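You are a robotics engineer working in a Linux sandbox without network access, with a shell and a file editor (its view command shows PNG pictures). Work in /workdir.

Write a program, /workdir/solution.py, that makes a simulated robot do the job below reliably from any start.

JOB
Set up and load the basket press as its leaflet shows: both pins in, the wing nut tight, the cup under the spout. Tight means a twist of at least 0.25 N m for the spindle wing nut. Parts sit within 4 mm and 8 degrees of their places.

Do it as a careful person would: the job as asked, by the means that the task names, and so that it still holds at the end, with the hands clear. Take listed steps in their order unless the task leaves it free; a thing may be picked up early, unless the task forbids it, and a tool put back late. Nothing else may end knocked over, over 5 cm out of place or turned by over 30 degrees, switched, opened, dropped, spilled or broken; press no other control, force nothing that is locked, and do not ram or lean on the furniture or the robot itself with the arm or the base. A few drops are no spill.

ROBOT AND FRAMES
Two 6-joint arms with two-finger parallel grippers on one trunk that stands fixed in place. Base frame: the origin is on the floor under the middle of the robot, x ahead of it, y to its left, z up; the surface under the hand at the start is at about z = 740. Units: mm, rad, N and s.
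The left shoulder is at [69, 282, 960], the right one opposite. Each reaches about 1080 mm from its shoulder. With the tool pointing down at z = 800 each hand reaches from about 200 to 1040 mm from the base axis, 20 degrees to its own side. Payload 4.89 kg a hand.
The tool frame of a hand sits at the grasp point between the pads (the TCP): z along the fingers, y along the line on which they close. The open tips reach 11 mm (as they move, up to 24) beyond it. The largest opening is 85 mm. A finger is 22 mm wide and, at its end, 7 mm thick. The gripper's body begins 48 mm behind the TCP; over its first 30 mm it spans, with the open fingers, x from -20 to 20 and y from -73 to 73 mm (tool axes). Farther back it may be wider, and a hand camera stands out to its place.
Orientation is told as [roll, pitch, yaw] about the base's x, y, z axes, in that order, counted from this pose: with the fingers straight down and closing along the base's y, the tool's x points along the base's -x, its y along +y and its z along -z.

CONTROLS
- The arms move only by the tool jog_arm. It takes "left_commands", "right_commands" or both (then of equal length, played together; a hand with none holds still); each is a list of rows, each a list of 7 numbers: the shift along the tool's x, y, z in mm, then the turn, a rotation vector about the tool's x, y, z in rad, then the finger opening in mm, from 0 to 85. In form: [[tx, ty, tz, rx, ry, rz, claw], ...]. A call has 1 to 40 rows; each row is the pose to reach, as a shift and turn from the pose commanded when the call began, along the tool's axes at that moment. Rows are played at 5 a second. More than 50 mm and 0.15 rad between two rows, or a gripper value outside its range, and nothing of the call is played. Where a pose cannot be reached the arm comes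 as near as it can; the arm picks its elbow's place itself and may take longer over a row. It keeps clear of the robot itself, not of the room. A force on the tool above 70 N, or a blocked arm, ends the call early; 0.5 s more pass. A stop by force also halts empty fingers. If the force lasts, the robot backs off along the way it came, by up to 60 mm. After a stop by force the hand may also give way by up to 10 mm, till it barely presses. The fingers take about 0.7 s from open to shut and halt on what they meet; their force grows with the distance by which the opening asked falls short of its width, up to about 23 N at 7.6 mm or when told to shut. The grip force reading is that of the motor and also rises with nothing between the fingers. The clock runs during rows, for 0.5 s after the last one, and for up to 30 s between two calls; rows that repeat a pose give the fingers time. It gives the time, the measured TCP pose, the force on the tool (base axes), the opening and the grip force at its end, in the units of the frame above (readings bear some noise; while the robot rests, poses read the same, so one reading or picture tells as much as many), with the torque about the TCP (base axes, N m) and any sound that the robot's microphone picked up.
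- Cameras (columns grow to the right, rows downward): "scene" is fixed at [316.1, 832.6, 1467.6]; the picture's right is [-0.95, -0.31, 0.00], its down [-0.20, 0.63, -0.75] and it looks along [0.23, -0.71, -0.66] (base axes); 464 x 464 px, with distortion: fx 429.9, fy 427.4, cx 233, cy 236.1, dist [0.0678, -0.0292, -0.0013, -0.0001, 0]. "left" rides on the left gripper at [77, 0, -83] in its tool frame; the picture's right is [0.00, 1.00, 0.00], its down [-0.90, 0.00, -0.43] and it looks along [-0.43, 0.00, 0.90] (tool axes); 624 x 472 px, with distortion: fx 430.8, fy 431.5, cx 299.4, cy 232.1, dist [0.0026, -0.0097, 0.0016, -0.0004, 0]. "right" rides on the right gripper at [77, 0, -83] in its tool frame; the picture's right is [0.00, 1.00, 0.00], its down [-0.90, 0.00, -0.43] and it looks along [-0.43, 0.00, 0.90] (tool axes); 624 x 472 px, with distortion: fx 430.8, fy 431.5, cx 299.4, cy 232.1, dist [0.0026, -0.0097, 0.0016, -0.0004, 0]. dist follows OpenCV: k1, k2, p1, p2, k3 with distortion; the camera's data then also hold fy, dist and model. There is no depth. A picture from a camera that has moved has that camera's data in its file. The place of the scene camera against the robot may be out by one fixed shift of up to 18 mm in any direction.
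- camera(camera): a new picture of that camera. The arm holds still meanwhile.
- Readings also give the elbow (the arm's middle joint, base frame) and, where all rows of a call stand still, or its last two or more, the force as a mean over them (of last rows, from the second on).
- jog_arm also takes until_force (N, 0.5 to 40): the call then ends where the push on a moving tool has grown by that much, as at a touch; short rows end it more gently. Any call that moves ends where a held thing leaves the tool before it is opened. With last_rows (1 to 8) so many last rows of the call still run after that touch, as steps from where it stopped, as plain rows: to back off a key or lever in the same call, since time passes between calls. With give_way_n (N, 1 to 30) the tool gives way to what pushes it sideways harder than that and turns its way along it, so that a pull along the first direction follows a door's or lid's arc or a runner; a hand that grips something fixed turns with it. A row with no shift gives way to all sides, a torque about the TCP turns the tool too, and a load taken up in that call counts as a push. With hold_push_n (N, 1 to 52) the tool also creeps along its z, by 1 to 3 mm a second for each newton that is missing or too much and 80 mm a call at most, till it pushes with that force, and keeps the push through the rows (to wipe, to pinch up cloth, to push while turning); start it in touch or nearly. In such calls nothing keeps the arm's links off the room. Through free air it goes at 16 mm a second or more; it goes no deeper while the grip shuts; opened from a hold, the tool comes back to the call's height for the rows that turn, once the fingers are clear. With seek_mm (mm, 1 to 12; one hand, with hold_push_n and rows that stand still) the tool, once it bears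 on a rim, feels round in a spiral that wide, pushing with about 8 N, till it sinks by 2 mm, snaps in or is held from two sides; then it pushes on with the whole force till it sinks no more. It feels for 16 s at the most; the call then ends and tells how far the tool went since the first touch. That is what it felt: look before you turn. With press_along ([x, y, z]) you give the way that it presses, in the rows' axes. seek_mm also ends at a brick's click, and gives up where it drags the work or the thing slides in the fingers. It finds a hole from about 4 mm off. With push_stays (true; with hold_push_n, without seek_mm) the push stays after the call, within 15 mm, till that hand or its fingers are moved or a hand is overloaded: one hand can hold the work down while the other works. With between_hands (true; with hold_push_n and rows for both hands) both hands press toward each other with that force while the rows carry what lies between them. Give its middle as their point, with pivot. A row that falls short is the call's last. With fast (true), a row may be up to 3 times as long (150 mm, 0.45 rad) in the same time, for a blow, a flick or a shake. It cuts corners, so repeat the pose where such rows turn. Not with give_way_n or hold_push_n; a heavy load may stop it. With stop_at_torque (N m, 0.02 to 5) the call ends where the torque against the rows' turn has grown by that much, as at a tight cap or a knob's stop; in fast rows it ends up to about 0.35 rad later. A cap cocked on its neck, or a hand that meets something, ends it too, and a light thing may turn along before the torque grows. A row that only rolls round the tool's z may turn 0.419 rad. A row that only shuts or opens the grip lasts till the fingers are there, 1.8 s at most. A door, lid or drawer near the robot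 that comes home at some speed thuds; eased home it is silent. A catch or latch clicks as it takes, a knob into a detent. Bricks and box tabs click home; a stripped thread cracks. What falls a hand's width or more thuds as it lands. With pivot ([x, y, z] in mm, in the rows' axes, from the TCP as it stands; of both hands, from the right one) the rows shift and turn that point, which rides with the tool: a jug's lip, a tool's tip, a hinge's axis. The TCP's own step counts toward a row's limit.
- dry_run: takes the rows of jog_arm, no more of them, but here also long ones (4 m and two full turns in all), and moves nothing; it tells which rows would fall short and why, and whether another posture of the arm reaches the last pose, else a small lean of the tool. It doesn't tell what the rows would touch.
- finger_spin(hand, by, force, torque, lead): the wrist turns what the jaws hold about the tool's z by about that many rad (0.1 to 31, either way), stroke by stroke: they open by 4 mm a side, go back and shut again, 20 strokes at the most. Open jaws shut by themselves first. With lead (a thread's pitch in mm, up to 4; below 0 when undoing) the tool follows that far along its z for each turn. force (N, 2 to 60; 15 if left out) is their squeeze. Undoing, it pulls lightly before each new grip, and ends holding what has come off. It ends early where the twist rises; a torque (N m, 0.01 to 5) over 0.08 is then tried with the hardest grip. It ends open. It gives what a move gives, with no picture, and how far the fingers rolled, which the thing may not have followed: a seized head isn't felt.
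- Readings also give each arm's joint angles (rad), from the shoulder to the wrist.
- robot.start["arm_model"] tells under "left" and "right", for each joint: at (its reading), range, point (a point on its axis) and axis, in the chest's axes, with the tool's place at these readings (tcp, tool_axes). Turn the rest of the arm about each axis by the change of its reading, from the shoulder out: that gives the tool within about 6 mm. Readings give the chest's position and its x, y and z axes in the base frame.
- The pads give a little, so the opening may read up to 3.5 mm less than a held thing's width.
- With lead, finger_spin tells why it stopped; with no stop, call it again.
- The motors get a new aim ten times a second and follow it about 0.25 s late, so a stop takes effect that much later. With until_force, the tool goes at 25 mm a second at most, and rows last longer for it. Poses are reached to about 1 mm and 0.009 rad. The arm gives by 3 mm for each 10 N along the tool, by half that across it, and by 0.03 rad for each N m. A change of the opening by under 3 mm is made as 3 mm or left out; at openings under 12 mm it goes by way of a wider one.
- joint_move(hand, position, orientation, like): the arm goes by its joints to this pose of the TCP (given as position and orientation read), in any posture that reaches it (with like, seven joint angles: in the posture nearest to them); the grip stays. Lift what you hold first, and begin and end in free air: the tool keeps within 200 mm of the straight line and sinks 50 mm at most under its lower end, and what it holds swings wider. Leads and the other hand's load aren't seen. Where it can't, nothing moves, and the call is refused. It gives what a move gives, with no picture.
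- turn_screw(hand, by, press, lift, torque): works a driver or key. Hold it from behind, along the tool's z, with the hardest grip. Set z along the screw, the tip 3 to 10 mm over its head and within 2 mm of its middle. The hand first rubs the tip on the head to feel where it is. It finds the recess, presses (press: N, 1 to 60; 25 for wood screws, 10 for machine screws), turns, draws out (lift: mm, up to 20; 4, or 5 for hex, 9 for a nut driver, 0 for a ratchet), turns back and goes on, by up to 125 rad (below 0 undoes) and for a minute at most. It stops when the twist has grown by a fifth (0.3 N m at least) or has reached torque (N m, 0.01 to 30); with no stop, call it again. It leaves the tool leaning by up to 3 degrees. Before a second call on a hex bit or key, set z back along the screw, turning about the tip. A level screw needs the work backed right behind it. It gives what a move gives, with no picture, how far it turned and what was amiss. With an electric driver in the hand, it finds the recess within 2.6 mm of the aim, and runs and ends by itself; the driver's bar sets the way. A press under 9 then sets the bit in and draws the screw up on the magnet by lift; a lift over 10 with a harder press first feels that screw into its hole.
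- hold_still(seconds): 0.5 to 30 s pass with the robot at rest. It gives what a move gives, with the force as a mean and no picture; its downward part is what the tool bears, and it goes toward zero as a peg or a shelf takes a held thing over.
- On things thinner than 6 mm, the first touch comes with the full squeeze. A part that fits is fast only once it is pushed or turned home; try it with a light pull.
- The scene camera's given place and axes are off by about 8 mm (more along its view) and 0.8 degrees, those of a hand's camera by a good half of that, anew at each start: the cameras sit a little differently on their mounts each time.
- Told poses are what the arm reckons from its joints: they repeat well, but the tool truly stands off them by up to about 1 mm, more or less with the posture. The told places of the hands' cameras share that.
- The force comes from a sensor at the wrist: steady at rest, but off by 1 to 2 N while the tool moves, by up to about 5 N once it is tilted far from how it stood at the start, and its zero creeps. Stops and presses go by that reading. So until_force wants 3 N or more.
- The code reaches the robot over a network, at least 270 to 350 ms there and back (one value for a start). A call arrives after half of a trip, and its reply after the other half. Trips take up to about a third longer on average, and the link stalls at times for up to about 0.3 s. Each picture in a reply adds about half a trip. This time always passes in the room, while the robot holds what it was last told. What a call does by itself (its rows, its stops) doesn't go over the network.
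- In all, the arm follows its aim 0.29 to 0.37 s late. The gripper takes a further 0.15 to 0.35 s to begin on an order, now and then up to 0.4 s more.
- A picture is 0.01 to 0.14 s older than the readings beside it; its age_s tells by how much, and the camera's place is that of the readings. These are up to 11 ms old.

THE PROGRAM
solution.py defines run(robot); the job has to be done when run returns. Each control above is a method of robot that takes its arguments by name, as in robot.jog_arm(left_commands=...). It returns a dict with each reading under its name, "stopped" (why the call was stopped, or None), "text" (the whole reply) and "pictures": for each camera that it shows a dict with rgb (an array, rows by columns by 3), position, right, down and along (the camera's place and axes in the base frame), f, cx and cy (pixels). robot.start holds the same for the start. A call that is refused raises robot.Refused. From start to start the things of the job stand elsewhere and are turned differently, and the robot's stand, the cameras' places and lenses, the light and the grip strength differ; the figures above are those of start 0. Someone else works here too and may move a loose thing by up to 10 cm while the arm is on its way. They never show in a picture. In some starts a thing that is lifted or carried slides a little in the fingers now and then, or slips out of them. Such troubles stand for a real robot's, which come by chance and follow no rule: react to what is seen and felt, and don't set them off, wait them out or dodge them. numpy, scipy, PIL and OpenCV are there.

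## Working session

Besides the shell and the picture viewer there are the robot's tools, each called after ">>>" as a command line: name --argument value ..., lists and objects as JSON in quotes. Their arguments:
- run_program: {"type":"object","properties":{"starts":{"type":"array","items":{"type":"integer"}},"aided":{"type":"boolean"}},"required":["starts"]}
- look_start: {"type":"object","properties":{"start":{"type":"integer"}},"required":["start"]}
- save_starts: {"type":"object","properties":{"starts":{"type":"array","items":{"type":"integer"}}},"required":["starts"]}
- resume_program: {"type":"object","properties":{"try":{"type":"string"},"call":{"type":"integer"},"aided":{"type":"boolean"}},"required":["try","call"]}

Start 0 reads:
clock: 0.0
left_position: [550.8, 318.7, 1171.4]
left_orientation: [0.0, -0.002, 0.0]
left_force: [0.0, 0.0, 0.0]
left_wrist_torque: [0.0, 0.0, 0.0]
left_opening: 85.1
left_grasp_force: 0.1
left_joint angles: [-0.066, -0.019, 0.0, 1.518, 1.499, 1.571, -0.066]
left_elbow: [51.9, 412.0, 1384.9]
right_position: [530.2, -181.6, 1176.5]
right_orientation: [0.0, 0.0, 0.0]
right_force: [0.0, 0.0, 0.0]
right_wrist_torque: [0.0, 0.0, 0.0]
right_opening: 85.1
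right_grasp_force: 0.1
right_joint angles: [0.211, 0.045, 0.0, 1.438, 1.484, 1.571, 0.211]
right_elbow: [77.1, -409.0, 1385.1]
chest position: [-0.0, -0.1, 960.1]
chest axes: [[1.0, 0.0, 0.0], [0.0, 1.0, 0.0], [0.0, 0.0, 1.0]]
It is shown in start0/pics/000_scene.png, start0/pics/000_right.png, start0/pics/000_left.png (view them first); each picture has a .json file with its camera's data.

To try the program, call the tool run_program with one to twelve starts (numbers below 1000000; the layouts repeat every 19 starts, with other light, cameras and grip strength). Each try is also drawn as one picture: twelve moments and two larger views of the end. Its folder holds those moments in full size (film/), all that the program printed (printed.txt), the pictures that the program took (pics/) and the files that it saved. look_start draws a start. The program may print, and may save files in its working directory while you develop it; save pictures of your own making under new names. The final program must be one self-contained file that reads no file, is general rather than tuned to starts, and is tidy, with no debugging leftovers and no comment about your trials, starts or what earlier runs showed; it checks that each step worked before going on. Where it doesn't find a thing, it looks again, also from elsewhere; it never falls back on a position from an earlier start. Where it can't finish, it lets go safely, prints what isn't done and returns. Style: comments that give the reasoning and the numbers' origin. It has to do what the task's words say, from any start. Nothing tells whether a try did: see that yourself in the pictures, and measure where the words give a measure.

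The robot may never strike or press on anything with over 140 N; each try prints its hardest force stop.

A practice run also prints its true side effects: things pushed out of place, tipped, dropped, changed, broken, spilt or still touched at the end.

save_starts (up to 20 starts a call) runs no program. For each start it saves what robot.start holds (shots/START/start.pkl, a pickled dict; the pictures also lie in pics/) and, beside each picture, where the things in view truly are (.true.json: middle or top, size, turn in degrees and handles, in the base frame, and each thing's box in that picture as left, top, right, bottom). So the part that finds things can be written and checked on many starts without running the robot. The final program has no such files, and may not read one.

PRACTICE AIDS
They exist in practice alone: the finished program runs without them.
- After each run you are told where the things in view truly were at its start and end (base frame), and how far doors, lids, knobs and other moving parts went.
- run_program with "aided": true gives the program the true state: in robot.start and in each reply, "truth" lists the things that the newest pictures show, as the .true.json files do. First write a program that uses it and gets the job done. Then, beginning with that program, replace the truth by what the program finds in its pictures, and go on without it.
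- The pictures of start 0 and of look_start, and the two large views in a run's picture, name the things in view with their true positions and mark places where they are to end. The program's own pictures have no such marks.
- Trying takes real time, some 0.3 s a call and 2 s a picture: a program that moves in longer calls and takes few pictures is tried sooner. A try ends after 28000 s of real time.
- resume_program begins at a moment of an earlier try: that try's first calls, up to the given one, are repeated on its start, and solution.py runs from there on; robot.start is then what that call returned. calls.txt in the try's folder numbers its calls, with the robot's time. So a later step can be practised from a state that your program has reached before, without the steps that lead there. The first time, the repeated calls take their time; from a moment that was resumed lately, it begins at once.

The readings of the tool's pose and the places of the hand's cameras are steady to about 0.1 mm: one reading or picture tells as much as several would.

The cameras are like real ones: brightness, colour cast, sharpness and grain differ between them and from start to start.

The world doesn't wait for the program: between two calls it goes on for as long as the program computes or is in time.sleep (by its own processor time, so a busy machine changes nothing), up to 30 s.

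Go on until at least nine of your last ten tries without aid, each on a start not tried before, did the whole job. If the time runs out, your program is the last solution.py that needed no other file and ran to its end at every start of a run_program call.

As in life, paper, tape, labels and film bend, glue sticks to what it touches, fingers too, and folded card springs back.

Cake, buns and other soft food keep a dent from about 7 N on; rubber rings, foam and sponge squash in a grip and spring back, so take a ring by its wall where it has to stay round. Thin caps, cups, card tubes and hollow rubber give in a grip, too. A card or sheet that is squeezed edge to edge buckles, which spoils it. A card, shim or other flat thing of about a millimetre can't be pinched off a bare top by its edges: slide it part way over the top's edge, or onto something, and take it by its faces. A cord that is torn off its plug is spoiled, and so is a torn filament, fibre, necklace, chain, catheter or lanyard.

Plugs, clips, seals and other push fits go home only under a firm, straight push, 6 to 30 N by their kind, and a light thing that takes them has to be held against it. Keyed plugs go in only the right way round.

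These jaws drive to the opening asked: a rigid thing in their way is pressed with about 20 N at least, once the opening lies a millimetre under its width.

```bash
cd /workdir; ls -laR . | head -50; for f in start0/pics/*.json; do echo $f; cat $f; echo; done; nproc; free -g; python3 -c "import cv2, scipy, numpy; print(cv2.__version__, scipy.__version__, numpy.__version__)"; pip list 2>/dev/null
```

```text
.:
total 16
drwxr-xr-x  4 agent agent 4096 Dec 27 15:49 .
drwxr-xr-x 22 root  root  4096 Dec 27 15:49 ..
drwxr-xr-x  2 agent agent 4096 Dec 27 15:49 pics
drwxr-xr-x  3 agent agent 4096 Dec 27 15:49 start0

./pics:
total 8
drwxr-xr-x 2 agent agent 4096 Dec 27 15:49 .
drwxr-xr-x 4 agent agent 4096 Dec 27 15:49 ..

./start0:
total 12
drwxr-xr-x 3 agent agent 4096 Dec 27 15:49 .
drwxr-xr-x 4 agent agent 4096 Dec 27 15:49 ..
drwxr-xr-x 2 agent agent 4096 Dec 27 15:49 pics

./start0/pics:
total 1168
drwxr-xr-x 2 agent agent   4096 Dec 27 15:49 .
drwxr-xr-x 3 agent agent   4096 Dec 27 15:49 ..
-rw-r--r-- 1 agent agent    268 Jan  1  1970 000_left.json
-rw-r--r-- 1 agent agent 419429 Jan  1  1970 000_left.png
-rw-r--r-- 1 agent agent    272 Jan  1  1970 000_right.json
-rw-r--r-- 1 agent agent 390485 Jan  1  1970 000_right.png
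-rw-r--r-- 1 agent agent    275 Jan  1  1970 000_scene.json
-rw-r--r-- 1 agent agent 356371 Jan  1  1970 000_scene.png
start0/pics/000_left.json
{"position": [473.9, 319.0, 1253.3], "right": [0.0002, 1.0, 0.002], "down": [0.9018, -0.001, 0.432], "along": [0.432, 0.0017, -0.9018], "f": 430.8, "cx": 299.4, "cy": 232.1, "fy": 431.5, "dist": [0.0026, -0.0097, 0.0016, -0.0004, 0], "model": "radial", "age_s": 0.041}
start0/pics/000_right.json
{"position": [452.1, -181.6, 1259.8], "right": [-0.0005, 1.0, 0.002], "down": [0.9023, -0.0004, 0.4311], "along": [0.4311, 0.002, -0.9023], "f": 430.8, "cx": 299.4, "cy": 232.1, "fy": 431.5, "dist": [0.0026, -0.0097, 0.0016, -0.0004, 0], "model": "radial", "age_s": 0.041}
start0/pics/000_scene.json
{"position": [316.1, 832.6, 1467.6], "right": [-0.9513, -0.3081, 0.0], "down": [-0.2039, 0.6295, -0.7498], "along": [0.231, -0.7133, -0.6617], "f": 429.9, "cx": 233.0, "cy": 236.1, "fy": 427.4, "dist": [0.0678, -0.0292, -0.0013, -0.0001, 0], "model": "radial", "age_s": 0.04}
2
               total        used        free      shared  buff/cache   available
Mem:               3           0           3           0           0           3
Swap:              0           0           0
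4.12.0 1.16.1 2.3.5
```

View /workdir/start0/pics/000_scene.png

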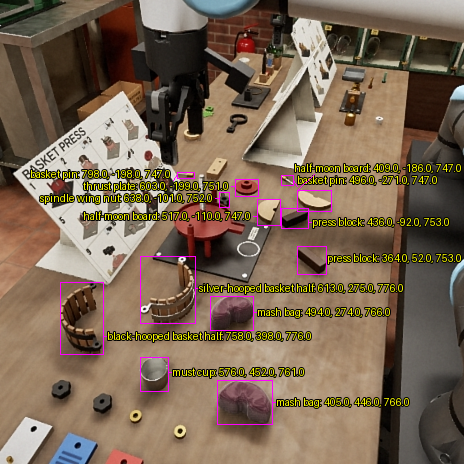

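View /workdir/start0/pics/000_right.png

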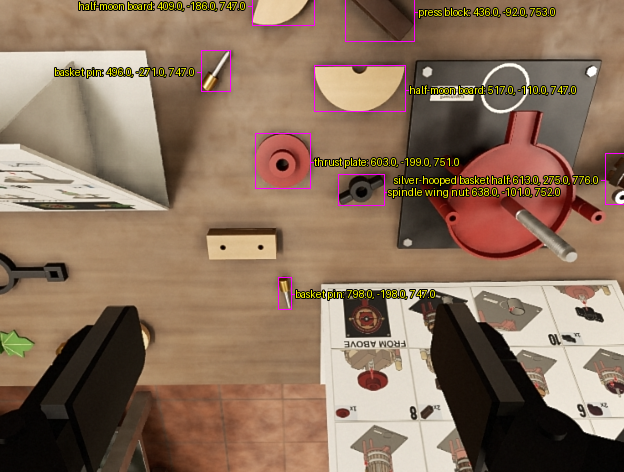

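View /workdir/start0/pics/000_left.png

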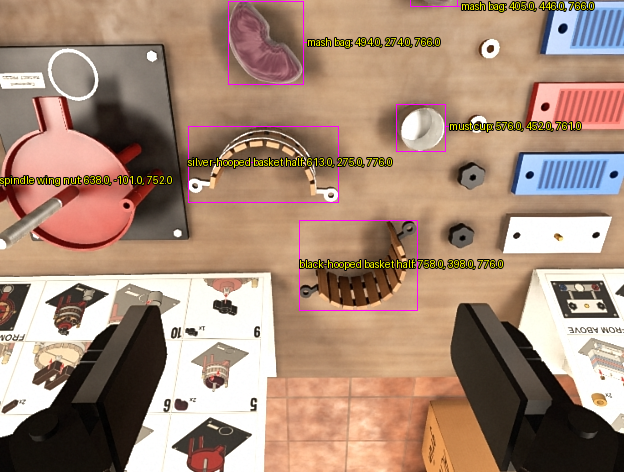

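>>> save_starts --starts '[0,1,2,3,4,5,6,7,8,9,10,11,12,13,14,15,16,17,18]'

```text
shots/0: start.pkl, pics/000_scene.true.json, pics/000_right.true.json, pics/000_left.true.json
shots/1: start.pkl, pics/000_scene.true.json, pics/000_right.true.json, pics/000_left.true.json
shots/2: start.pkl, pics/000_scene.true.json, pics/000_right.true.json, pics/000_left.true.json
shots/3: start.pkl, pics/000_scene.true.json, pics/000_right.true.json, pics/000_left.true.json
shots/4: start.pkl, pics/000_scene.true.json, pics/000_right.true.json, pics/000_left.true.json
shots/5: start.pkl, pics/000_scene.true.json, pics/000_right.true.json, pics/000_left.true.json
shots/6: start.pkl, pics/000_scene.true.json, pics/000_right.true.json, pics/000_left.true.json
shots/7: start.pkl, pics/000_scene.true.json, pics/000_right.true.json, pics/000_left.true.json
shots/8: start.pkl, pics/000_scene.true.json, pics/000_right.true.json, pics/000_left.true.json
shots/9: start.pkl, pics/000_scene.true.json, pics/000_right.true.json, pics/000_left.true.json
shots/10: start.pkl, pics/000_scene.true.json, pics/000_right.true.json, pics/000_left.true.json
shots/11: start.pkl, pics/000_scene.true.json, pics/000_right.true.json, pics/000_left.true.json
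shots/12: start.pkl, pics/000_scene.true.json, pics/000_right.true.json, pics/000_left.true.json
shots/13: start.pkl, pics/000_scene.true.json, pics/000_right.true.json, pics/000_left.true.json
shots/14: start.pkl, pics/000_scene.true.json, pics/000_right.true.json, pics/000_left.true.json
shots/15: start.pkl, pics/000_scene.true.json, pics/000_right.true.json, pics/000_left.true.json
shots/16: start.pkl, pics/000_scene.true.json, pics/000_right.true.json, pics/000_left.true.json
shots/17: start.pkl, pics/000_scene.true.json, pics/000_right.true.json, pics/000_left.true.json
shots/18: start.pkl, pics/000_scene.true.json, pics/000_right.true.json, pics/000_left.true.json
```

```bash
cd /workdir; mkdir -p dev view; cat > dev/montage.py <<'E'
import sys, cv2, numpy as np
def montage(files, cols, out, scale=1.0, labels=True):
    ims=[cv2.imread(f) for f in files]
    h=max(i.shape[0] for i in ims); w=max(i.shape[1] for i in ims)
    rows=(len(ims)+cols-1)//cols
    M=np.zeros((rows*h,cols*w,3),np.uint8)
    for k,i in enumerate(ims):
        r,c=divmod(k,cols)
        M[r*h:r*h+i.shape[0],c*w:c*w+i.shape[1]]=i
        if labels: cv2.putText(M,files[k][-28:],(c*w+3,r*h+14),cv2.FONT_HERSHEY_SIMPLEX,0.45,(0,255,0),1)
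    if scale!=1: M=cv2.resize(M,None,fx=scale,fy=scale,interpolation=cv2.INTER_AREA if scale<1 else cv2.INTER_CUBIC)
    cv2.imwrite(out,M)
if __name__=='__main__':
    montage(sys.argv[4:],int(sys.argv[2]),sys.argv[1],float(sys.argv[3]))
E
python3 dev/montage.py view/m1.png 4 1 $(for i in 0 1 2 3 4 5 6 7 8 9 10 11; do echo shots/$i/pics/000_scene.png; done)
python3 dev/montage.py view/m2.png 4 1 $(for i in 12 13 14 15 16 17 18; do echo shots/$i/pics/000_scene.png; done)
python3 - <<'E'
import json,pickle
for s in range(19):
    d=pickle.load(open(f'/workdir/shots/{s}/start.pkl','rb'))
    print(s,d['left_position'],d['left_orientation'],d['right_position'],d['right_orientation'],d['chest position'],d['pictures']['scene']['position'], d['pictures']['left']['rgb'].shape,d['pictures']['left']['f'],d['pictures']['right']['f'],d['arm_model']['left']['point'][0])
E
```

```text
0 [550.8, 318.7, 1171.4] [0.0, -0.002, 0.0] [530.2, -181.6, 1176.5] [0.0, 0.0, 0.0] [-0.0, -0.1, 960.1] [ 316.1  832.6 1467.6] (472, 624, 3) 430.8 430.8 [60.0, 420.0, 0.0]
1 [554.2, 85.3, 1086.1] [0.0, 0.0, 0.0] [530.0, -294.9, 1073.5] [0.0, -0.002, 0.0] [0.0, -0.1, 960.1] [ 281.1  -99.  1896.1] (472, 624, 3) 430.8 430.8 [60.0, 420.0, 0.0]
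2 [490.5, 271.6, 1153.3] [0.0, 0.0, 0.0] [554.1, -271.0, 1158.3] [0.0, 0.0, 0.0] [-0.1, -0.1, 960.0] [1078.2 -227.1 1849. ] (472, 624, 3) 430.8 430.8 [60.0, 420.0, 0.0]
3 [610.5, 363.9, 1102.2] [0.0, 0.0, 0.0] [541.4, -145.5, 1143.7] [0.0, 0.0, 0.0] [-0.0, 0.2, 960.0] [ 205.2  160.5 1894.5] (472, 624, 3) 430.8 430.8 [60.0, 420.0, 0.0]
4 [507.7, 237.4, 1138.3] [0.0, 0.002, 0.002] [603.9, -324.3, 1094.2] [0.0, 0.0, 0.0] [0.1, 0.0, 960.0] [ 286.2    7.3 1956.3] (472, 624, 3) 430.8 430.8 [60.0, 420.0, 0.0]
5 [612.3, 222.2, 1135.5] [0.0, 0.0, 0.0] [510.9, -230.5, 1088.0] [0.002, -0.002, 0.0] [0.0, 0.1, 960.2] [ 495.3   27.3 1901. ] (472, 624, 3) 430.8 430.8 [60.0, 420.0, 0.0]
6 [591.0, 212.4, 1078.1] [0.0, 0.0, 0.0] [516.8, -217.0, 1146.3] [0.0, 0.0, 0.0] [-0.0, -0.0, 959.8] [ 119.6   63.4 2285.2] (472, 624, 3) 430.8 430.8 [60.0, 420.0, 0.0]
7 [529.3, 184.0, 1137.9] [0.0, 0.0, 0.0] [575.1, -202.1, 1087.7] [0.0, 0.0, 0.0] [0.1, 0.0, 960.0] [ 256.    12.5 1914.7] (472, 624, 3) 430.8 430.8 [60.0, 420.0, 0.0]
8 [544.0, 285.1, 1126.7] [0.0, -0.003, -0.002] [571.6, -261.3, 1104.4] [0.0, 0.0, 0.0] [-0.3, -0.1, 960.1] [ 234.5  -78.  1919.7] (472, 624, 3) 430.8 430.8 [60.0, 420.0, 0.0]
9 [560.9, 316.2, 1149.7] [0.0, 0.0, 0.0] [535.1, -166.5, 1175.4] [-0.002, 0.002, 0.002] [0.1, 0.0, 960.1] [ 170.8   93.6 1865.9] (472, 624, 3) 430.8 430.8 [60.0, 420.0, 0.0]
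10 [519.5, 210.9, 1077.2] [0.0, 0.0, 0.0] [550.4, -250.2, 1163.7] [0.0, -0.002, 0.0] [-0.1, -0.0, 960.1] [ 253.7 -103.5 1886.2] (472, 624, 3) 430.8 430.8 [60.0, 420.0, 0.0]
11 [663.1, 298.9, 1090.1] [0.002, 0.0, 0.002] [575.9, -293.5, 1112.4] [0.0, -0.002, 0.0] [0.1, -0.0, 959.9] [ 378.7   32.5 1932.2] (472, 624, 3) 430.8 430.8 [60.0, 420.0, 0.0]
12 [545.1, 313.2, 1124.1] [0.0, 0.0, 0.0] [543.8, -135.6, 1128.9] [0.002, 0.0, -0.002] [0.0, -0.1, 960.1] [ 313.9   97.8 1865.1] (472, 624, 3) 430.8 430.8 [60.0, 420.0, 0.0]
13 [574.2, 287.5, 1126.3] [0.0, 0.0, 0.0] [520.3, -208.3, 1160.1] [0.0, 0.0, 0.0] [0.1, 0.2, 959.9] [ 310.    17.3 1902.7] (472, 624, 3) 430.8 430.8 [60.0, 420.0, 0.0]
14 [609.1, 277.4, 1141.4] [-0.002, 0.002, 0.002] [519.6, -212.3, 1150.2] [-0.002, -0.002, -0.002] [-0.0, -0.0, 959.9] [  44.4   36.1 2223.7] (472, 624, 3) 430.8 430.8 [60.0, 420.0, 0.0]
15 [531.2, 179.7, 1161.0] [0.0, 0.0, 0.0] [570.9, -261.0, 1123.1] [0.0, 0.0, 0.0] [-0.1, -0.0, 960.1] [ 312.8    7.4 1899.1] (472, 624, 3) 430.8 430.8 [60.0, 420.0, 0.0]
16 [555.9, 286.1, 1090.6] [0.0, 0.0, 0.0] [530.9, -179.9, 1137.1] [0.0, 0.0, 0.0] [0.1, 0.1, 960.0] [ 203.5   36.3 1898.6] (472, 624, 3) 430.8 430.8 [60.0, 420.0, 0.0]
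17 [506.0, 241.2, 1082.9] [0.0, 0.0, 0.0] [576.3, -277.9, 1070.5] [0.0, 0.0, 0.0] [0.3, 0.0, 960.0] [ 197.   -25.9 1856.1] (472, 624, 3) 430.8 430.8 [60.0, 420.0, 0.0]
18 [626.9, 225.2, 1089.6] [0.0, 0.0, 0.0] [504.9, -244.3, 1148.7] [0.0, 0.0, -0.002] [-0.1, -0.0, 959.8] [ 225.9  135.  1839.1] (472, 624, 3) 430.8 430.8 [60.0, 420.0, 0.0]
```

View /workdir/view/m1.png

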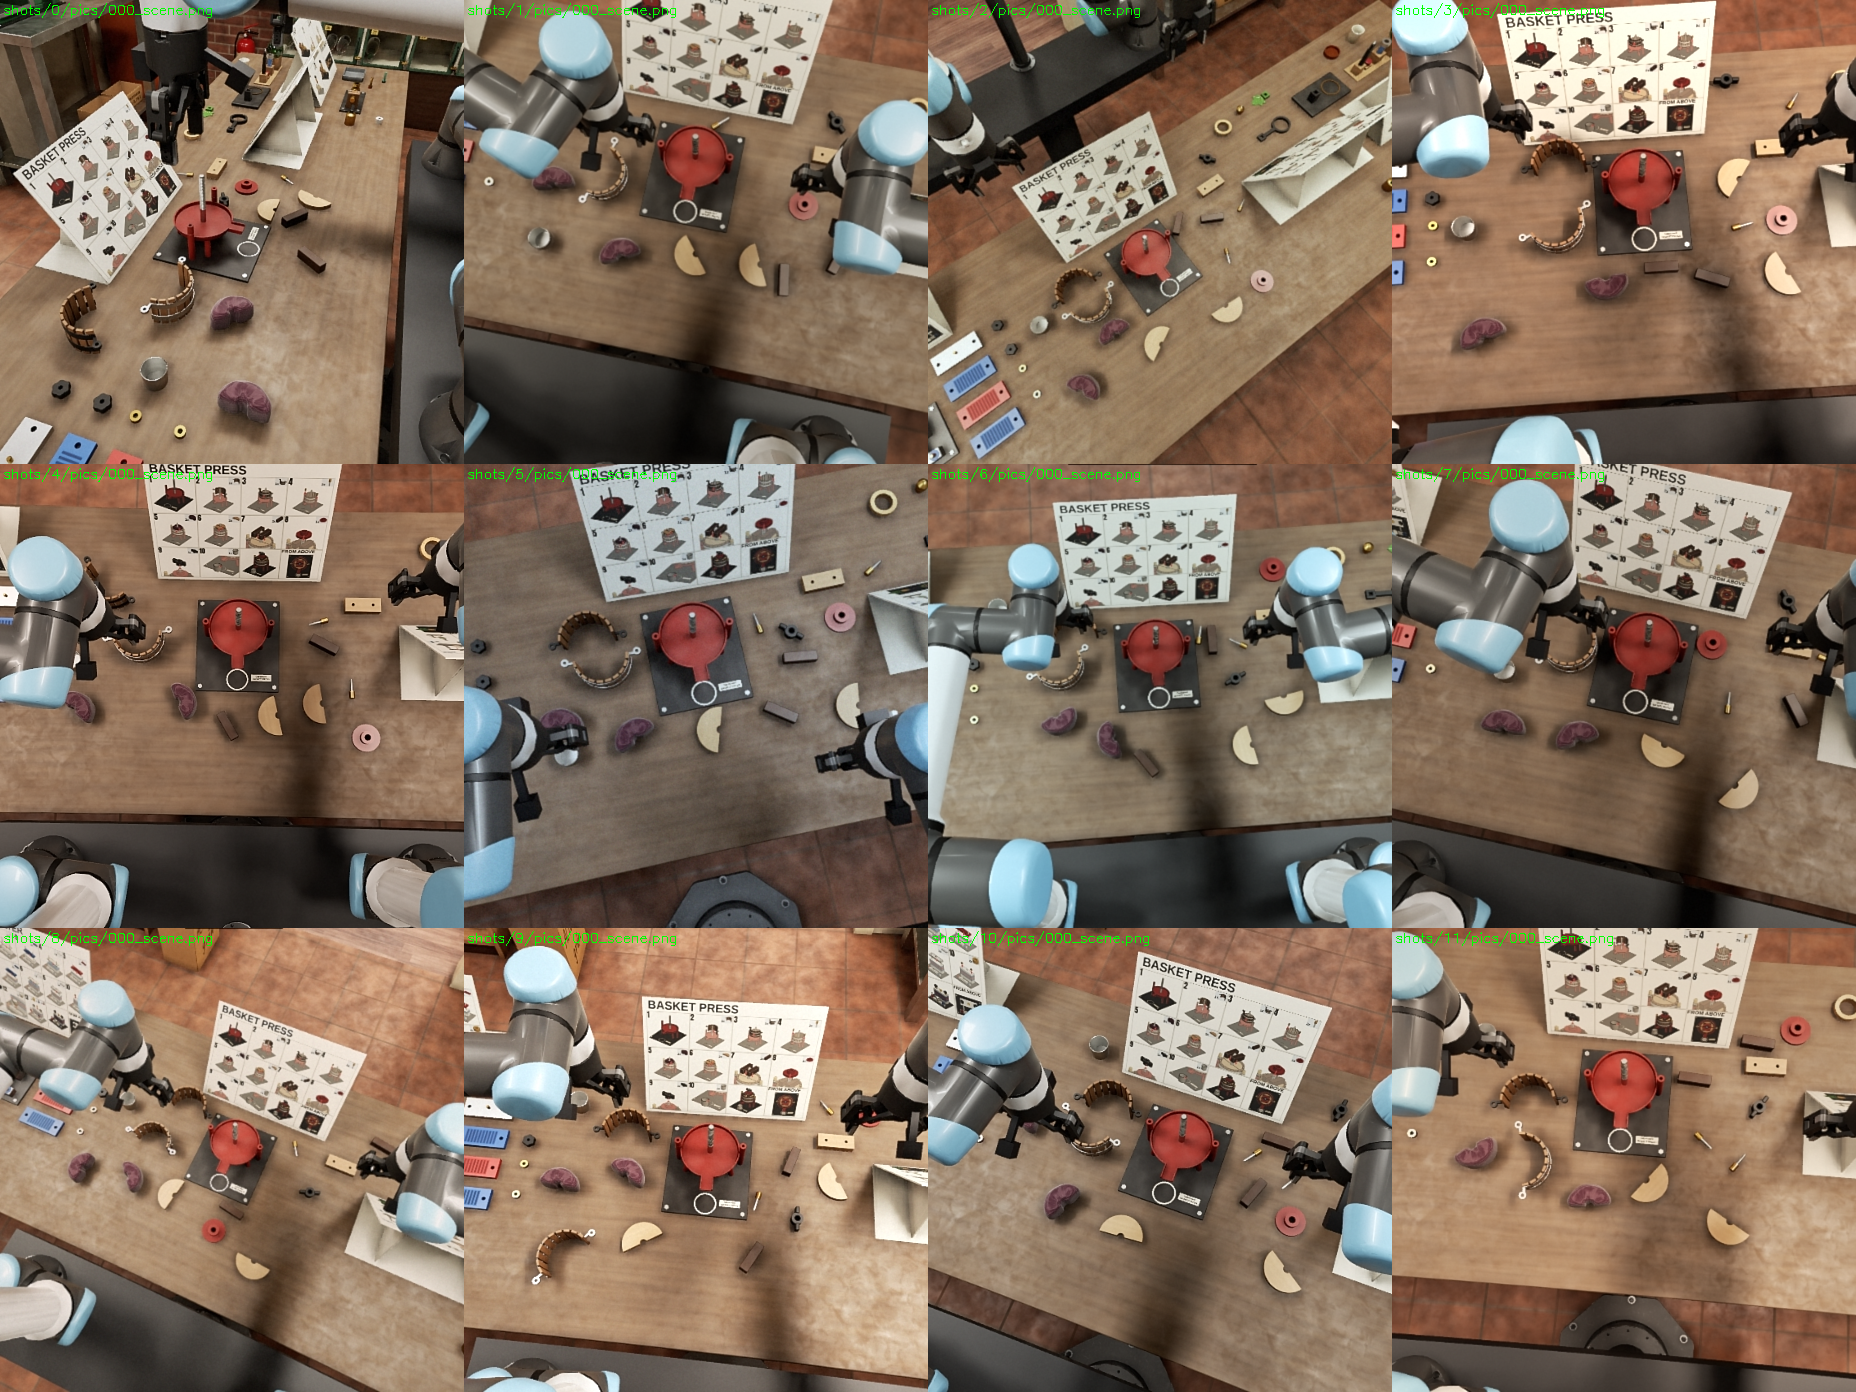

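```bash
cd /workdir; python3 - <<'E'
import json,pickle,collections
allT=collections.defaultdict(list)
for s in range(19):
    T={}
    for c in ['scene','left','right']:
        for t in json.load(open(f'/workdir/shots/{s}/pics/000_{c}.true.json'))['things']:
            T[(t['name'],tuple(t['centre']))]=t
    for (n,c),t in T.items(): allT[n].append((s,int(c[0]),int(c[1]),int(t['yaw']),int(t['foot_top_z'][0])))
    print(s,len(T), set(k for t in T.values() for k in t.keys())-{'name','centre','size','yaw','tilt','foot_top_z','box'}, {t['foot_top_z'][0] for t in T.values()})
for n,v in allT.items(): print(n,' '.join(f"{a}:({b},{c},{d})" for a,b,c,d,e in v))
E
```

```text
0 13 set() {740.0}
1 16 set() {740.0}
2 16 set() {740.0}
3 16 set() {740.0}
4 15 set() {740.0}
5 14 set() {740.0}
6 16 set() {740.0}
7 15 set() {740.0}
8 15 set() {740.0}
9 13 set() {740.0}
10 15 set() {740.0}
11 16 set() {740.0}
12 13 set() {737.0, 740.0}
13 13 set() {740.0}
14 13 set() {736.0, 740.0}
15 14 set() {740.0}
16 16 set() {740.0}
17 16 set() {740.0}
18 16 set() {740.0}
black-hooped basket half 0:(758,398,-54) 1:(704,279,89) 2:(709,-287,91) 3:(710,289,-89) 4:(738,351,48) 5:(902,182,-91) 6:(715,215,-88) 7:(663,368,-15) 8:(718,295,-92) 9:(698,323,-91) 10:(741,208,-87) 11:(704,268,-81) 12:(890,473,-177) 13:(751,342,-86) 14:(386,358,86) 15:(719,270,-99) 16:(754,337,-91) 17:(609,220,-169) 18:(710,190,90)
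silver-hooped basket half 0:(613,275,85) 1:(556,144,165) 2:(808,-275,-89) 3:(533,288,116) 4:(591,252,99) 5:(804,161,89) 6:(592,245,116) 7:(592,210,138) 8:(567,341,-95) 9:(364,429,-40) 10:(628,230,73) 11:(551,241,-170) 12:(753,281,-170) 13:(589,288,67) 14:(633,301,144) 15:(610,237,98) 16:(612,234,58) 17:(380,24,170) 18:(589,135,-67)
basket pin 0:(798,-198,-80) 0:(496,-271,52) 1:(751,-79,-137) 1:(658,-322,145) 2:(908,146,-115) 2:(798,295,30) 3:(835,-265,-126) 3:(535,-111,-167) 4:(500,-277,-87) 4:(672,-194,16) 5:(925,-478,-149) 5:(851,-191,-82) 6:(650,-207,-31) 6:(680,-109,-103) 7:(704,-344,171) 7:(559,-142,-86) 8:(712,-60,119) 8:(758,-293,91) 9:(537,-16,78) 9:(818,-183,-49) 10:(728,-156,53) 10:(693,-257,59) 11:(632,-127,138) 11:(590,-207,-128) 12:(659,-232,13) 12:(812,-23,109) 13:(889,-233,23) 13:(831,-272,-166) 14:(514,-34,63) 14:(548,-293,25) 15:(614,-147,51) 15:(709,-143,46) 16:(545,-119,24) 16:(476,-153,-57) 17:(634,-227,19) 17:(741,-26,168) 18:(685,-320,-168) 18:(736,-82,131)
mash bag 0:(494,274,-139) 0:(405,446,180) 1:(396,89,-62) 1:(530,275,-73) 2:(886,-267,89) 2:(965,-405,29) 3:(409,196,99) 3:(336,462,-68) 4:(461,135,-156) 4:(444,391,-133) 5:(662,130,-62) 5:(719,272,-99) 6:(411,145,15) 6:(465,257,116) 7:(417,171,-60) 7:(410,327,-85) 8:(430,347,-137) 8:(392,509,-4) 9:(579,302,-120) 9:(540,466,-94) 10:(468,227,-24) 10:(639,384,16) 11:(486,116,-82) 11:(554,366,124) 12:(492,204,-101) 12:(596,280,-60) 13:(478,73,-56) 13:(428,247,-41) 14:(592,460,73) 14:(413,142,68) 15:(410,0,-125) 15:(354,201,57) 16:(415,150,23) 16:(523,411,103) 17:(416,160,-141) 17:(358,283,-64) 18:(413,46,85) 18:(445,201,-37)
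half-moon board 0:(517,-110,-90) 0:(409,-186,-22) 1:(418,-214,25) 1:(407,-66,39) 2:(979,-188,117) 2:(1047,39,-94) 3:(658,-96,-35) 3:(414,-173,24) 4:(423,-69,12) 4:(456,-179,9) 5:(638,-33,-17) 5:(625,-339,-10) 6:(374,-189,11) 6:(475,-310,101) 7:(412,-15,74) 7:(368,-206,146) 8:(431,238,-9) 8:(322,-73,86) 9:(426,259,-58) 9:(600,-190,26) 10:(462,68,-86) 10:(475,-288,54) 11:(517,-24,142) 11:(434,-181,59) 12:(645,-69,178) 12:(484,-260,-50) 13:(620,-24,31) 13:(634,-230,25) 14:(504,-141,82) 14:(407,2,131) 15:(491,-151,-91) 15:(616,-344,177) 16:(426,-41,91) 16:(459,-249,-112) 17:(462,-122,-119) 17:(441,-279,41) 18:(518,-224,-80) 18:(486,-348,-152)
press block 0:(364,52,55) 0:(436,-92,141) 1:(477,-407,-108) 1:(404,-294,-82) 2:(730,85,-137) 2:(780,185,-28) 3:(450,78,0) 3:(419,-29,-20) 4:(610,-208,152) 4:(399,32,-59) 5:(753,-264,173) 5:(641,-194,144) 6:(663,-139,90) 6:(352,54,-55) 7:(806,-354,-108) 7:(571,-287,-55) 8:(454,41,-10) 8:(824,-301,169) 9:(396,-11,-120) 9:(650,-95,-108) 10:(779,-203,-1) 10:(637,-185,-111) 11:(772,-97,176) 11:(870,-234,174) 12:(481,60,-28) 12:(527,-55,-27) 13:(482,-103,-18) 13:(594,-136,-93) 14:(695,-40,-70) 14:(667,-136,101) 15:(442,-265,36) 15:(323,-256,-130) 16:(735,-101,20) 16:(619,-152,-87) 17:(627,-130,-157) 17:(813,-251,-34) 18:(600,-234,-23) 18:(409,-130,-163)
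thrust plate 0:(603,-199,-15) 1:(588,-310,-2) 2:(1030,178,34) 3:(543,-199,-107) 4:(377,-310,-170) 5:(826,-375,-63) 6:(853,-321,152) 7:(687,-82,-134) 8:(380,65,-89) 9:(807,-293,-126) 10:(604,-283,-141) 11:(910,-322,178) 12:(821,-104,-113) 13:(860,-113,120) 14:(635,-220,41) 15:(608,-251,-5) 16:(573,-246,-73) 17:(725,-358,76) 18:(612,-387,77)
must cup 0:(576,452,137) 1:(385,268,-30) 2:(755,-425,136) 3:(561,500,62) 4:(554,420,85) 5:(642,270,78) 6:(780,405,-171) 7:(521,357,38) 8:(643,480,-109) 9:(759,465,-94) 10:(869,293,-10) 11:(831,381,87) 12:(649,424,161) 13:(707,517,-85) 14:(695,490,170) 15:(520,410,82) 16:(665,438,82) 17:(557,363,-140) 18:(528,373,177)
spindle wing nut 0:(638,-101,-62) 1:(803,-351,42) 2:(597,312,34) 3:(895,-111,87) 4:(784,-416,-174) 5:(814,-258,-132) 6:(553,-188,-64) 7:(822,-233,-143) 8:(597,-148,109) 9:(500,-113,-179) 10:(910,-322,-10) 11:(718,-245,-34) 12:(944,-166,-114) 13:(746,-73,72) 14:(938,-223,-150) 15:(724,-200,-10) 16:(875,-272,94) 17:(732,-85,59) 18:(706,-231,-51)
pin block 1:(715,-355,-90) 2:(685,255,90) 4:(715,-305,-90) 7:(715,-255,-90) 8:(715,-205,-90) 15:(715,-305,-90) 17:(715,-255,-90)
press leaflet 1:(879,-40,-90) 2:(539,-58,88) 3:(860,162,-89) 6:(870,14,-91)
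siphon leaflet 1:(571,-660,90) 4:(571,-610,90) 7:(571,-560,90) 8:(571,-510,90) 11:(671,-560,90) 17:(571,-560,90)
cork ring 2:(530,435,90)
star nut 3:(639,575,-90) 6:(639,475,-90) 11:(739,525,-90) 16:(689,525,-90) 18:(639,425,-90) 18:(721,425,-90)
thrust collar 3:(577,575,-90) 5:(695,425,-90) 6:(577,475,-90) 10:(545,475,-90) 10:(627,475,-90) 11:(677,525,-90) 16:(545,525,-90) 16:(627,525,-90) 17:(495,525,-90) 18:(577,425,-90)
```

View /workdir/view/m2.png

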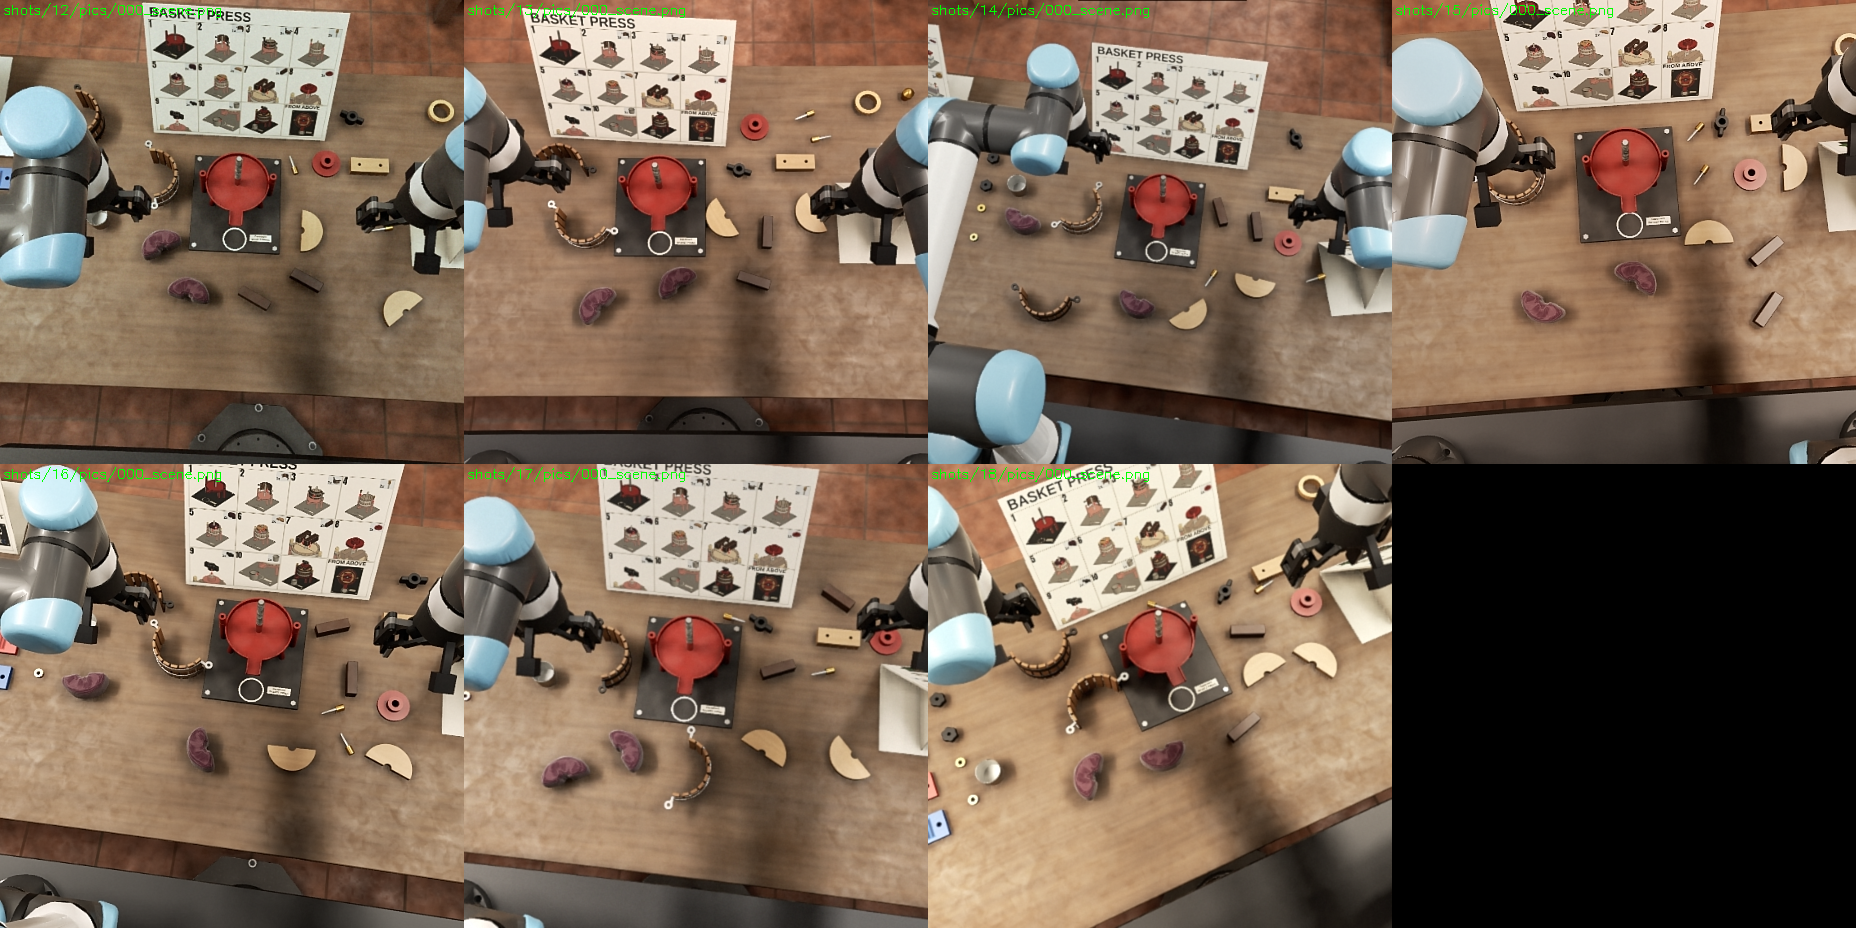

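>>> look_start --start 2

```text
clock: 0.0
left_position: [490.5, 271.6, 1153.3]
left_orientation: [0.0, 0.0, 0.0]
left_force: [0.0, 0.0, 0.0]
left_wrist_torque: [0.0, 0.0, 0.0]
left_opening: 85.3
left_grasp_force: 0.1
left_joint angles: [0.033, -0.134, 0.0, 1.669, 1.534, 1.571, 0.033]
left_elbow: [2.8, 415.1, 1381.0]
right_position: [554.1, -271.0, 1158.3]
right_orientation: [0.0, 0.0, 0.0]
right_force: [0.0, 0.0, 0.0]
right_wrist_torque: [0.0, 0.0, 0.0]
right_opening: 85.3
right_grasp_force: 0.1
right_joint angles: [0.03, 0.016, 0.0, 1.517, 1.532, 1.571, 0.03]
right_elbow: [66.0, -413.1, 1385.1]
chest position: [-0.1, -0.1, 960.0]
chest axes: [[1.0, 0.0, 0.0], [0.0, 1.0, 0.0], [0.0, 0.0, 1.0]]
pictures: runs/002_start2/pics/000_scene.png, runs/002_start2/pics/000_right.png, runs/002_start2/pics/000_left.png
```

```bash
cd /workdir; python3 dev/montage.py view/m.png 3 1 runs/002_start2/pics/000_scene.png runs/002_start2/pics/000_right.png runs/002_start2/pics/000_left.png
```

```text
(no output)
```

View /workdir/view/m.png

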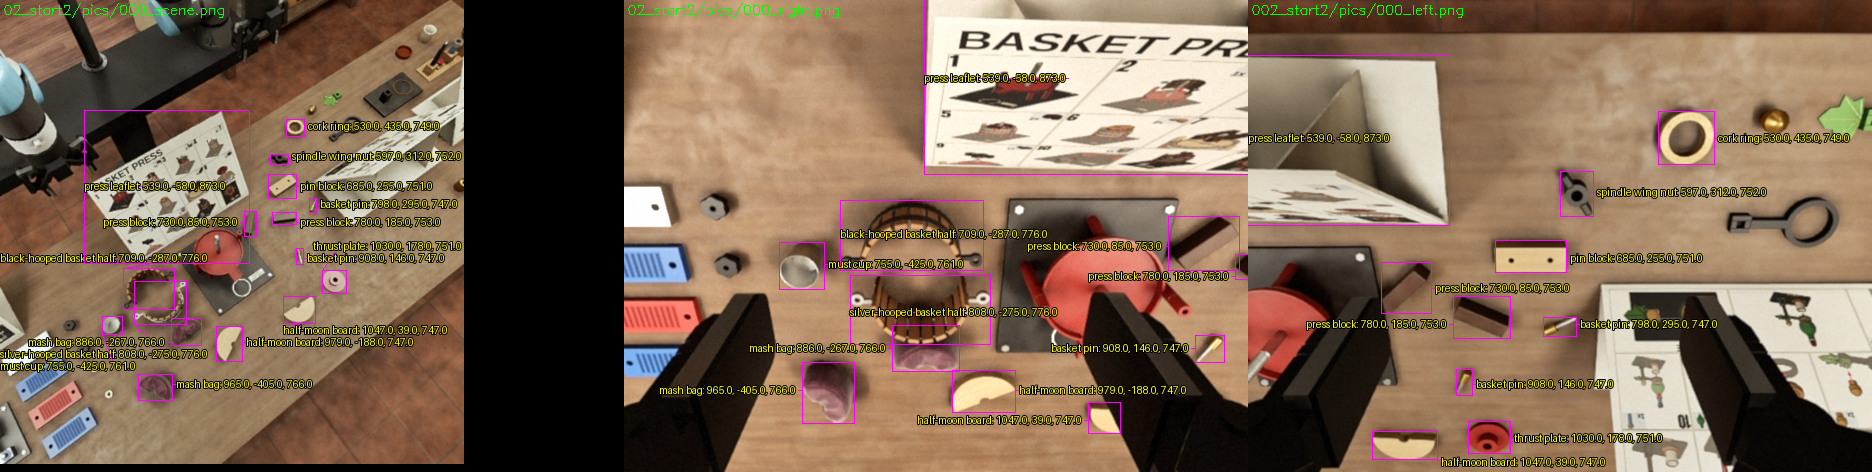

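```bash
cd /workdir; grep -o '{"name": "press leaflet[^}]*}' shots/*/pics/*.true.json | head -5;  grep -o '{"name": "pin block[^}]*}' shots/*/pics/*.true.json | head -2; grep -o '{"name": "siphon leaflet[^}]*}' shots/*/pics/*.true.json | head -2
cat > dev/lib0.py <<'E'
import numpy as np, cv2, pickle
from scipy.spatial.transform import Rotation as Rot
R0=np.diag([-1.,1.,-1.])
def rpy(r,p,y): return Rot.from_euler('xyz',[r,p,y]).as_matrix()@R0
def to_rpy(R): return Rot.from_matrix(R@R0.T).as_euler('xyz')
CAM_P=np.array([77.,0,-83]); CAM_A=np.array([-0.431,0,0.902]); CAM_D=np.array([-0.902,0,-0.431])
class Arm:
    def __init__(s,robot,side):
        s.robot=robot; s.side=side; s.grip=85.; s.read(robot.start)
    def read(s,r):
        s.r=r; s.p=np.array(r[s.side+'_position'],float); s.R=rpy(*r[s.side+'_orientation'])
        s.f=np.array(r[s.side+'_force']); s.open=r[s.side+'_opening']
        return r
    def rows(s,p,R,grip,step=40,astep=0.14):
        d=s.R.T@(np.array(p,float)-s.p); w=Rot.from_matrix(s.R.T@R).as_rotvec()
        n=int(max(1,np.ceil(np.linalg.norm(d)/step),np.ceil(np.linalg.norm(w)/astep)))
        return [[*(d*k/n),*(w*k/n),grip] for k in range(1,n+1)]
    def move(s,p,R=None,grip=None,step=40,astep=0.14,**kw):
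        if R is None: R=s.R
        if grip is not None: s.grip=grip
        rows=s.rows(p,R,s.grip,step,astep)
        while len(rows)>40:
            s.read(s.robot.jog_arm(**{s.side+'_commands':[[float(v) for v in r] for r in rows[:40]]},**kw))
            if s.r['stopped']: return s.r
            rows=s.rows(p,R,s.grip,step,astep)
        r=s.read(s.robot.jog_arm(**{s.side+'_commands':[[float(v) for v in r] for r in rows]},**kw))
        if r['stopped']: print('STOP',r['stopped'])
        return r
    def look(s,target,along,dist,yaw=None):
        a=np.array(along,float); a/=np.linalg.norm(a)
        if yaw is None: yaw=np.arctan2(a[1],a[0])
        y=np.array([-np.sin(yaw),np.cos(yaw),0]); y-=a*(a@y); y/=np.linalg.norm(y)
        d=np.cross(a,y)
        B=np.array([[0,1,0],CAM_D/np.linalg.norm(CAM_D),CAM_A/np.linalg.norm(CAM_A)]).T
        R=np.array([y,d,a]).T@B.T
        c=np.array(target,float)-a*dist
        return c-R@CAM_P,R
    def pic(s):
        return s.robot.camera(camera=s.side)['pictures'][s.side]
E
cat > dev/e1.py <<'E'
def run(robot):
    L=Arm(robot,'left'); Rr=Arm(robot,'right')
    r=Rr.move([450,-400,1170])
    print(r.keys(), r['text'], r['pictures'].keys())
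    a=[np.cos(0.45),0,-np.sin(0.45)]
    p,R=L.look([860,110,880],a,400); print(p,to_rpy(R))
    L.move(p,R); L.pic()
    for z,x in ((960,895),(880,860),(830,835)):
        for y in (200,110,20):
            p,R=L.look([x,y,z-10],[np.cos(0.6),0,-np.sin(0.6)],200); print(p,to_rpy(R))
            L.move(p,R); L.pic()
E
cat dev/lib0.py dev/e1.py > solution.py
```

```text
shots/1/pics/000_left.true.json:{"name": "press leaflet", "centre": [879.0, -40.0, 873.0], "size": [420.0, 193.0, 265.0], "yaw": -90.0, "tilt": 0, "foot_top_z": [740.0, 1005.0], "box": [-29, 310, 389, 481]}
shots/1/pics/000_right.true.json:{"name": "press leaflet", "centre": [879.0, -40.0, 873.0], "size": [420.0, 193.0, 265.0], "yaw": -90.0, "tilt": 0, "foot_top_z": [740.0, 1005.0], "box": [332, 335, 627, 481]}
shots/1/pics/000_scene.true.json:{"name": "press leaflet", "centre": [879.0, -40.0, 873.0], "size": [420.0, 193.0, 265.0], "yaw": -90.0, "tilt": 0, "foot_top_z": [740.0, 1005.0], "box": [158, -2, 368, 124]}
shots/2/pics/000_left.true.json:{"name": "press leaflet", "centre": [539.0, -58.0, 873.0], "size": [420.0, 193.0, 265.0], "yaw": 88.0, "tilt": 0, "foot_top_z": [740.0, 1005.0], "box": [-29, 55, 201, 225]}
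shots/2/pics/000_right.true.json:{"name": "press leaflet", "centre": [539.0, -58.0, 873.0], "size": [420.0, 193.0, 265.0], "yaw": 88.0, "tilt": 0, "foot_top_z": [740.0, 1005.0], "box": [300, -16, 627, 174]}
shots/1/pics/000_left.true.json:{"name": "pin block", "centre": [715.0, -355.0, 751.0], "size": [90.0, 36.0, 22.0], "yaw": -90.0, "tilt": 0, "foot_top_z": [740.0, 762.0]}
shots/1/pics/000_right.true.json:{"name": "pin block", "centre": [715.0, -355.0, 751.0], "size": [90.0, 36.0, 22.0], "yaw": -90.0, "tilt": 0, "foot_top_z": [740.0, 762.0], "box": [205, 272, 289, 309]}
shots/1/pics/000_left.true.json:{"name": "siphon leaflet", "centre": [571.0, -660.0, 873.0], "size": [420.0, 193.0, 265.0], "yaw": 90.0, "tilt": 0, "foot_top_z": [740.0, 1005.0]}
shots/1/pics/000_right.true.json:{"name": "siphon leaflet", "centre": [571.0, -660.0, 873.0], "size": [420.0, 193.0, 265.0], "yaw": 90.0, "tilt": 0, "foot_top_z": [740.0, 1005.0], "box": [-29, 58, 160, 250]}
```

```bash
cd /workdir; cat > dev/e1.py <<'E'
def run(robot):
    L=Arm(robot,'left'); Rr=Arm(robot,'right')
    r=Rr.move([450,-400,1170])
    print(r.keys(), r['text'], r['pictures'].keys())
    a=[np.cos(0.6),0,-np.sin(0.6)]
    p,R=L.look([860,110,880],a,400); print(p,to_rpy(R))
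    L.move(p,R); L.pic()
    for z,x,el in ((930,900,0.55),(860,860,0.75),(790,820,1.0)):
        for y in (250,160,70,-20):
            p,R=L.look([x,y,z],[np.cos(el),0,-np.sin(el)],230); print(p,to_rpy(R))
            L.move(p,R); L.pic()
E
cat dev/lib0.py dev/e1.py > solution.py
```

```text
(no output)
```

>>> run_program --starts '[0]' --aided true

```text
start 0: the program ran to its end; ended at 33 s after 27 calls; force stops 0; side effects: none; picture: runs/003_start0/film.png
truly, at the start (base frame, mm): black-hooped basket half middle [758.0, 398.0, 776.0], turned -54.0 degrees; silver-hooped basket half middle [613.0, 275.0, 776.0], turned 85.0 degrees; basket pin middle [798.0, -198.0, 747.0], turned -80.0 degrees; mash bag middle [494.0, 274.0, 766.0], turned -139.0 degrees; half-moon board middle [517.0, -110.0, 747.0], turned -90.0 degrees; press block middle [364.0, 52.0, 753.0], turned 55.0 degrees; basket pin middle [496.0, -271.0, 747.0], turned 52.0 degrees; mash bag middle [405.0, 446.0, 766.0], turned 180.0 degrees; half-moon board middle [409.0, -186.0, 747.0], turned -22.0 degrees; press block middle [436.0, -92.0, 753.0], turned 141.0 degrees; thrust plate middle [603.0, -199.0, 751.0], turned -15.0 degrees; must cup middle [576.0, 452.0, 761.0], turned 137.0 degrees; spindle wing nut middle [638.0, -101.0, 752.0], turned -62.0 degrees
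truly, at the end (base frame, mm): black-hooped basket half middle [758.0, 398.0, 776.0], turned -54.0 degrees; silver-hooped basket half middle [613.0, 275.0, 776.0], turned 85.0 degrees; basket pin middle [798.0, -198.0, 747.0], turned -80.0 degrees; mash bag middle [494.0, 274.0, 766.0], turned -139.0 degrees; half-moon board middle [517.0, -110.0, 747.0], turned -90.0 degrees; press block middle [364.0, 52.0, 753.0], turned 55.0 degrees; basket pin middle [496.0, -271.0, 747.0], turned 52.0 degrees; mash bag middle [405.0, 446.0, 766.0], turned 180.0 degrees; half-moon board middle [409.0, -186.0, 747.0], turned -22.0 degrees; press block middle [436.0, -92.0, 753.0], turned 141.0 degrees; thrust plate middle [603.0, -199.0, 751.0], turned -15.0 degrees; must cup middle [576.0, 452.0, 761.0], turned 137.0 degrees; spindle wing nut middle [638.0, -101.0, 752.0], turned -62.0 degrees; press leaflet middle [878.0, 63.0, 873.0], turned -89.0 degrees; pin block middle [715.0, -255.0, 751.0], turned -90.0 degrees; siphon leaflet middle [571.0, -560.0, 873.0], turned 90.0 degrees
dict_keys(['stopped', 'text', 'clock', 'left_position', 'left_orientation', 'left_force', 'left_wrist_torque', 'left_opening', 'left_grasp_force', 'left_joint angles', 'left_elbow', 'right_position', 'right_orientation', 'right_force', 'right_wrist_torque', 'right_opening', 'right_grasp_force', 'right_joint angles', 'right_elbow', "right joints allow a turn about the tool's z of", 'chest position', 'chest axes', 'truth', 'pictures']) clock: 2.1
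left_position: [550.8, 318.5, 1171.5]
left_orientation: [0.0, -0.002, 0.0]
left_force: [-0.2, 0.2, -0.3]
left_wrist_torque: [-0.03, -0.02, 0.01]
left_opening: 85.1
left_grasp_force: 0.0
left_joint angles: [-0.066, -0.019, 0.0, 1.518, 1.499, 1.571, -0.066]
left_elbow: [51.9, 412.0, 1384.9]
right_position: [449.7, -399.9, 1170.0]
right_orientation: [0.003, -0.002, 0.0]
right_force: [0.0, 0.5, -0.4]
right_wrist_torque: [-0.08, 0.02, 0.01]
right_opening: 85.1
right_grasp_force: 0.1
right_joint angles: [-0.302, -0.295, 0.0, 1.749, 1.456, 1.567, -0.302]
right_elbow: [-56.1, -377.0, 1367.0]
right joints allow a turn about the tool's z of: [3.316, -2.618]
chest position: [-0.0, -0.1, 960.1]
chest axes: [[1.0, -0.0001, 0.0], [0.0001, 1.0, 0.0], [0.0, 0.0, 1.0]] dict_keys([])
[ 638.09783552  110.         1072.63325482] [ 0.        -0.5250439  0.       ]
[ 813.67667415  250.         1022.44519865] [ 0.        -0.5750439  0.       ]
[ 813.67667415  160.         1022.44519865] [ 0.        -0.5750439  0.       ]
[ 813.67667415   70.         1022.44519865] [ 0.        -0.5750439  0.       ]
[ 813.67667415  -20.         1022.44519865] [ 0.        -0.5750439  0.       ]
[793.76341919 250.         967.75224686] [ 0.        -0.3750439  0.       ]
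[793.76341919 160.         967.75224686] [ 0.        -0.3750439  0.       ]
[793.76341919  70.         967.75224686] [ 0.        -0.3750439  0.       ]
[793.76341919 -20.         967.75224686] [ 0.        -0.3750439  0.       ]
[782.48088658 250.         910.78968279] [ 0.        -0.1250439  0.       ]
[782.48088658 160.         910.78968279] [ 0.        -0.1250439  0.       ]
[782.48088658  70.         910.78968279] [ 0.        -0.1250439  0.       ]
[782.48088658 -20.         910.78968279] [ 0.        -0.1250439  0.       ]
```

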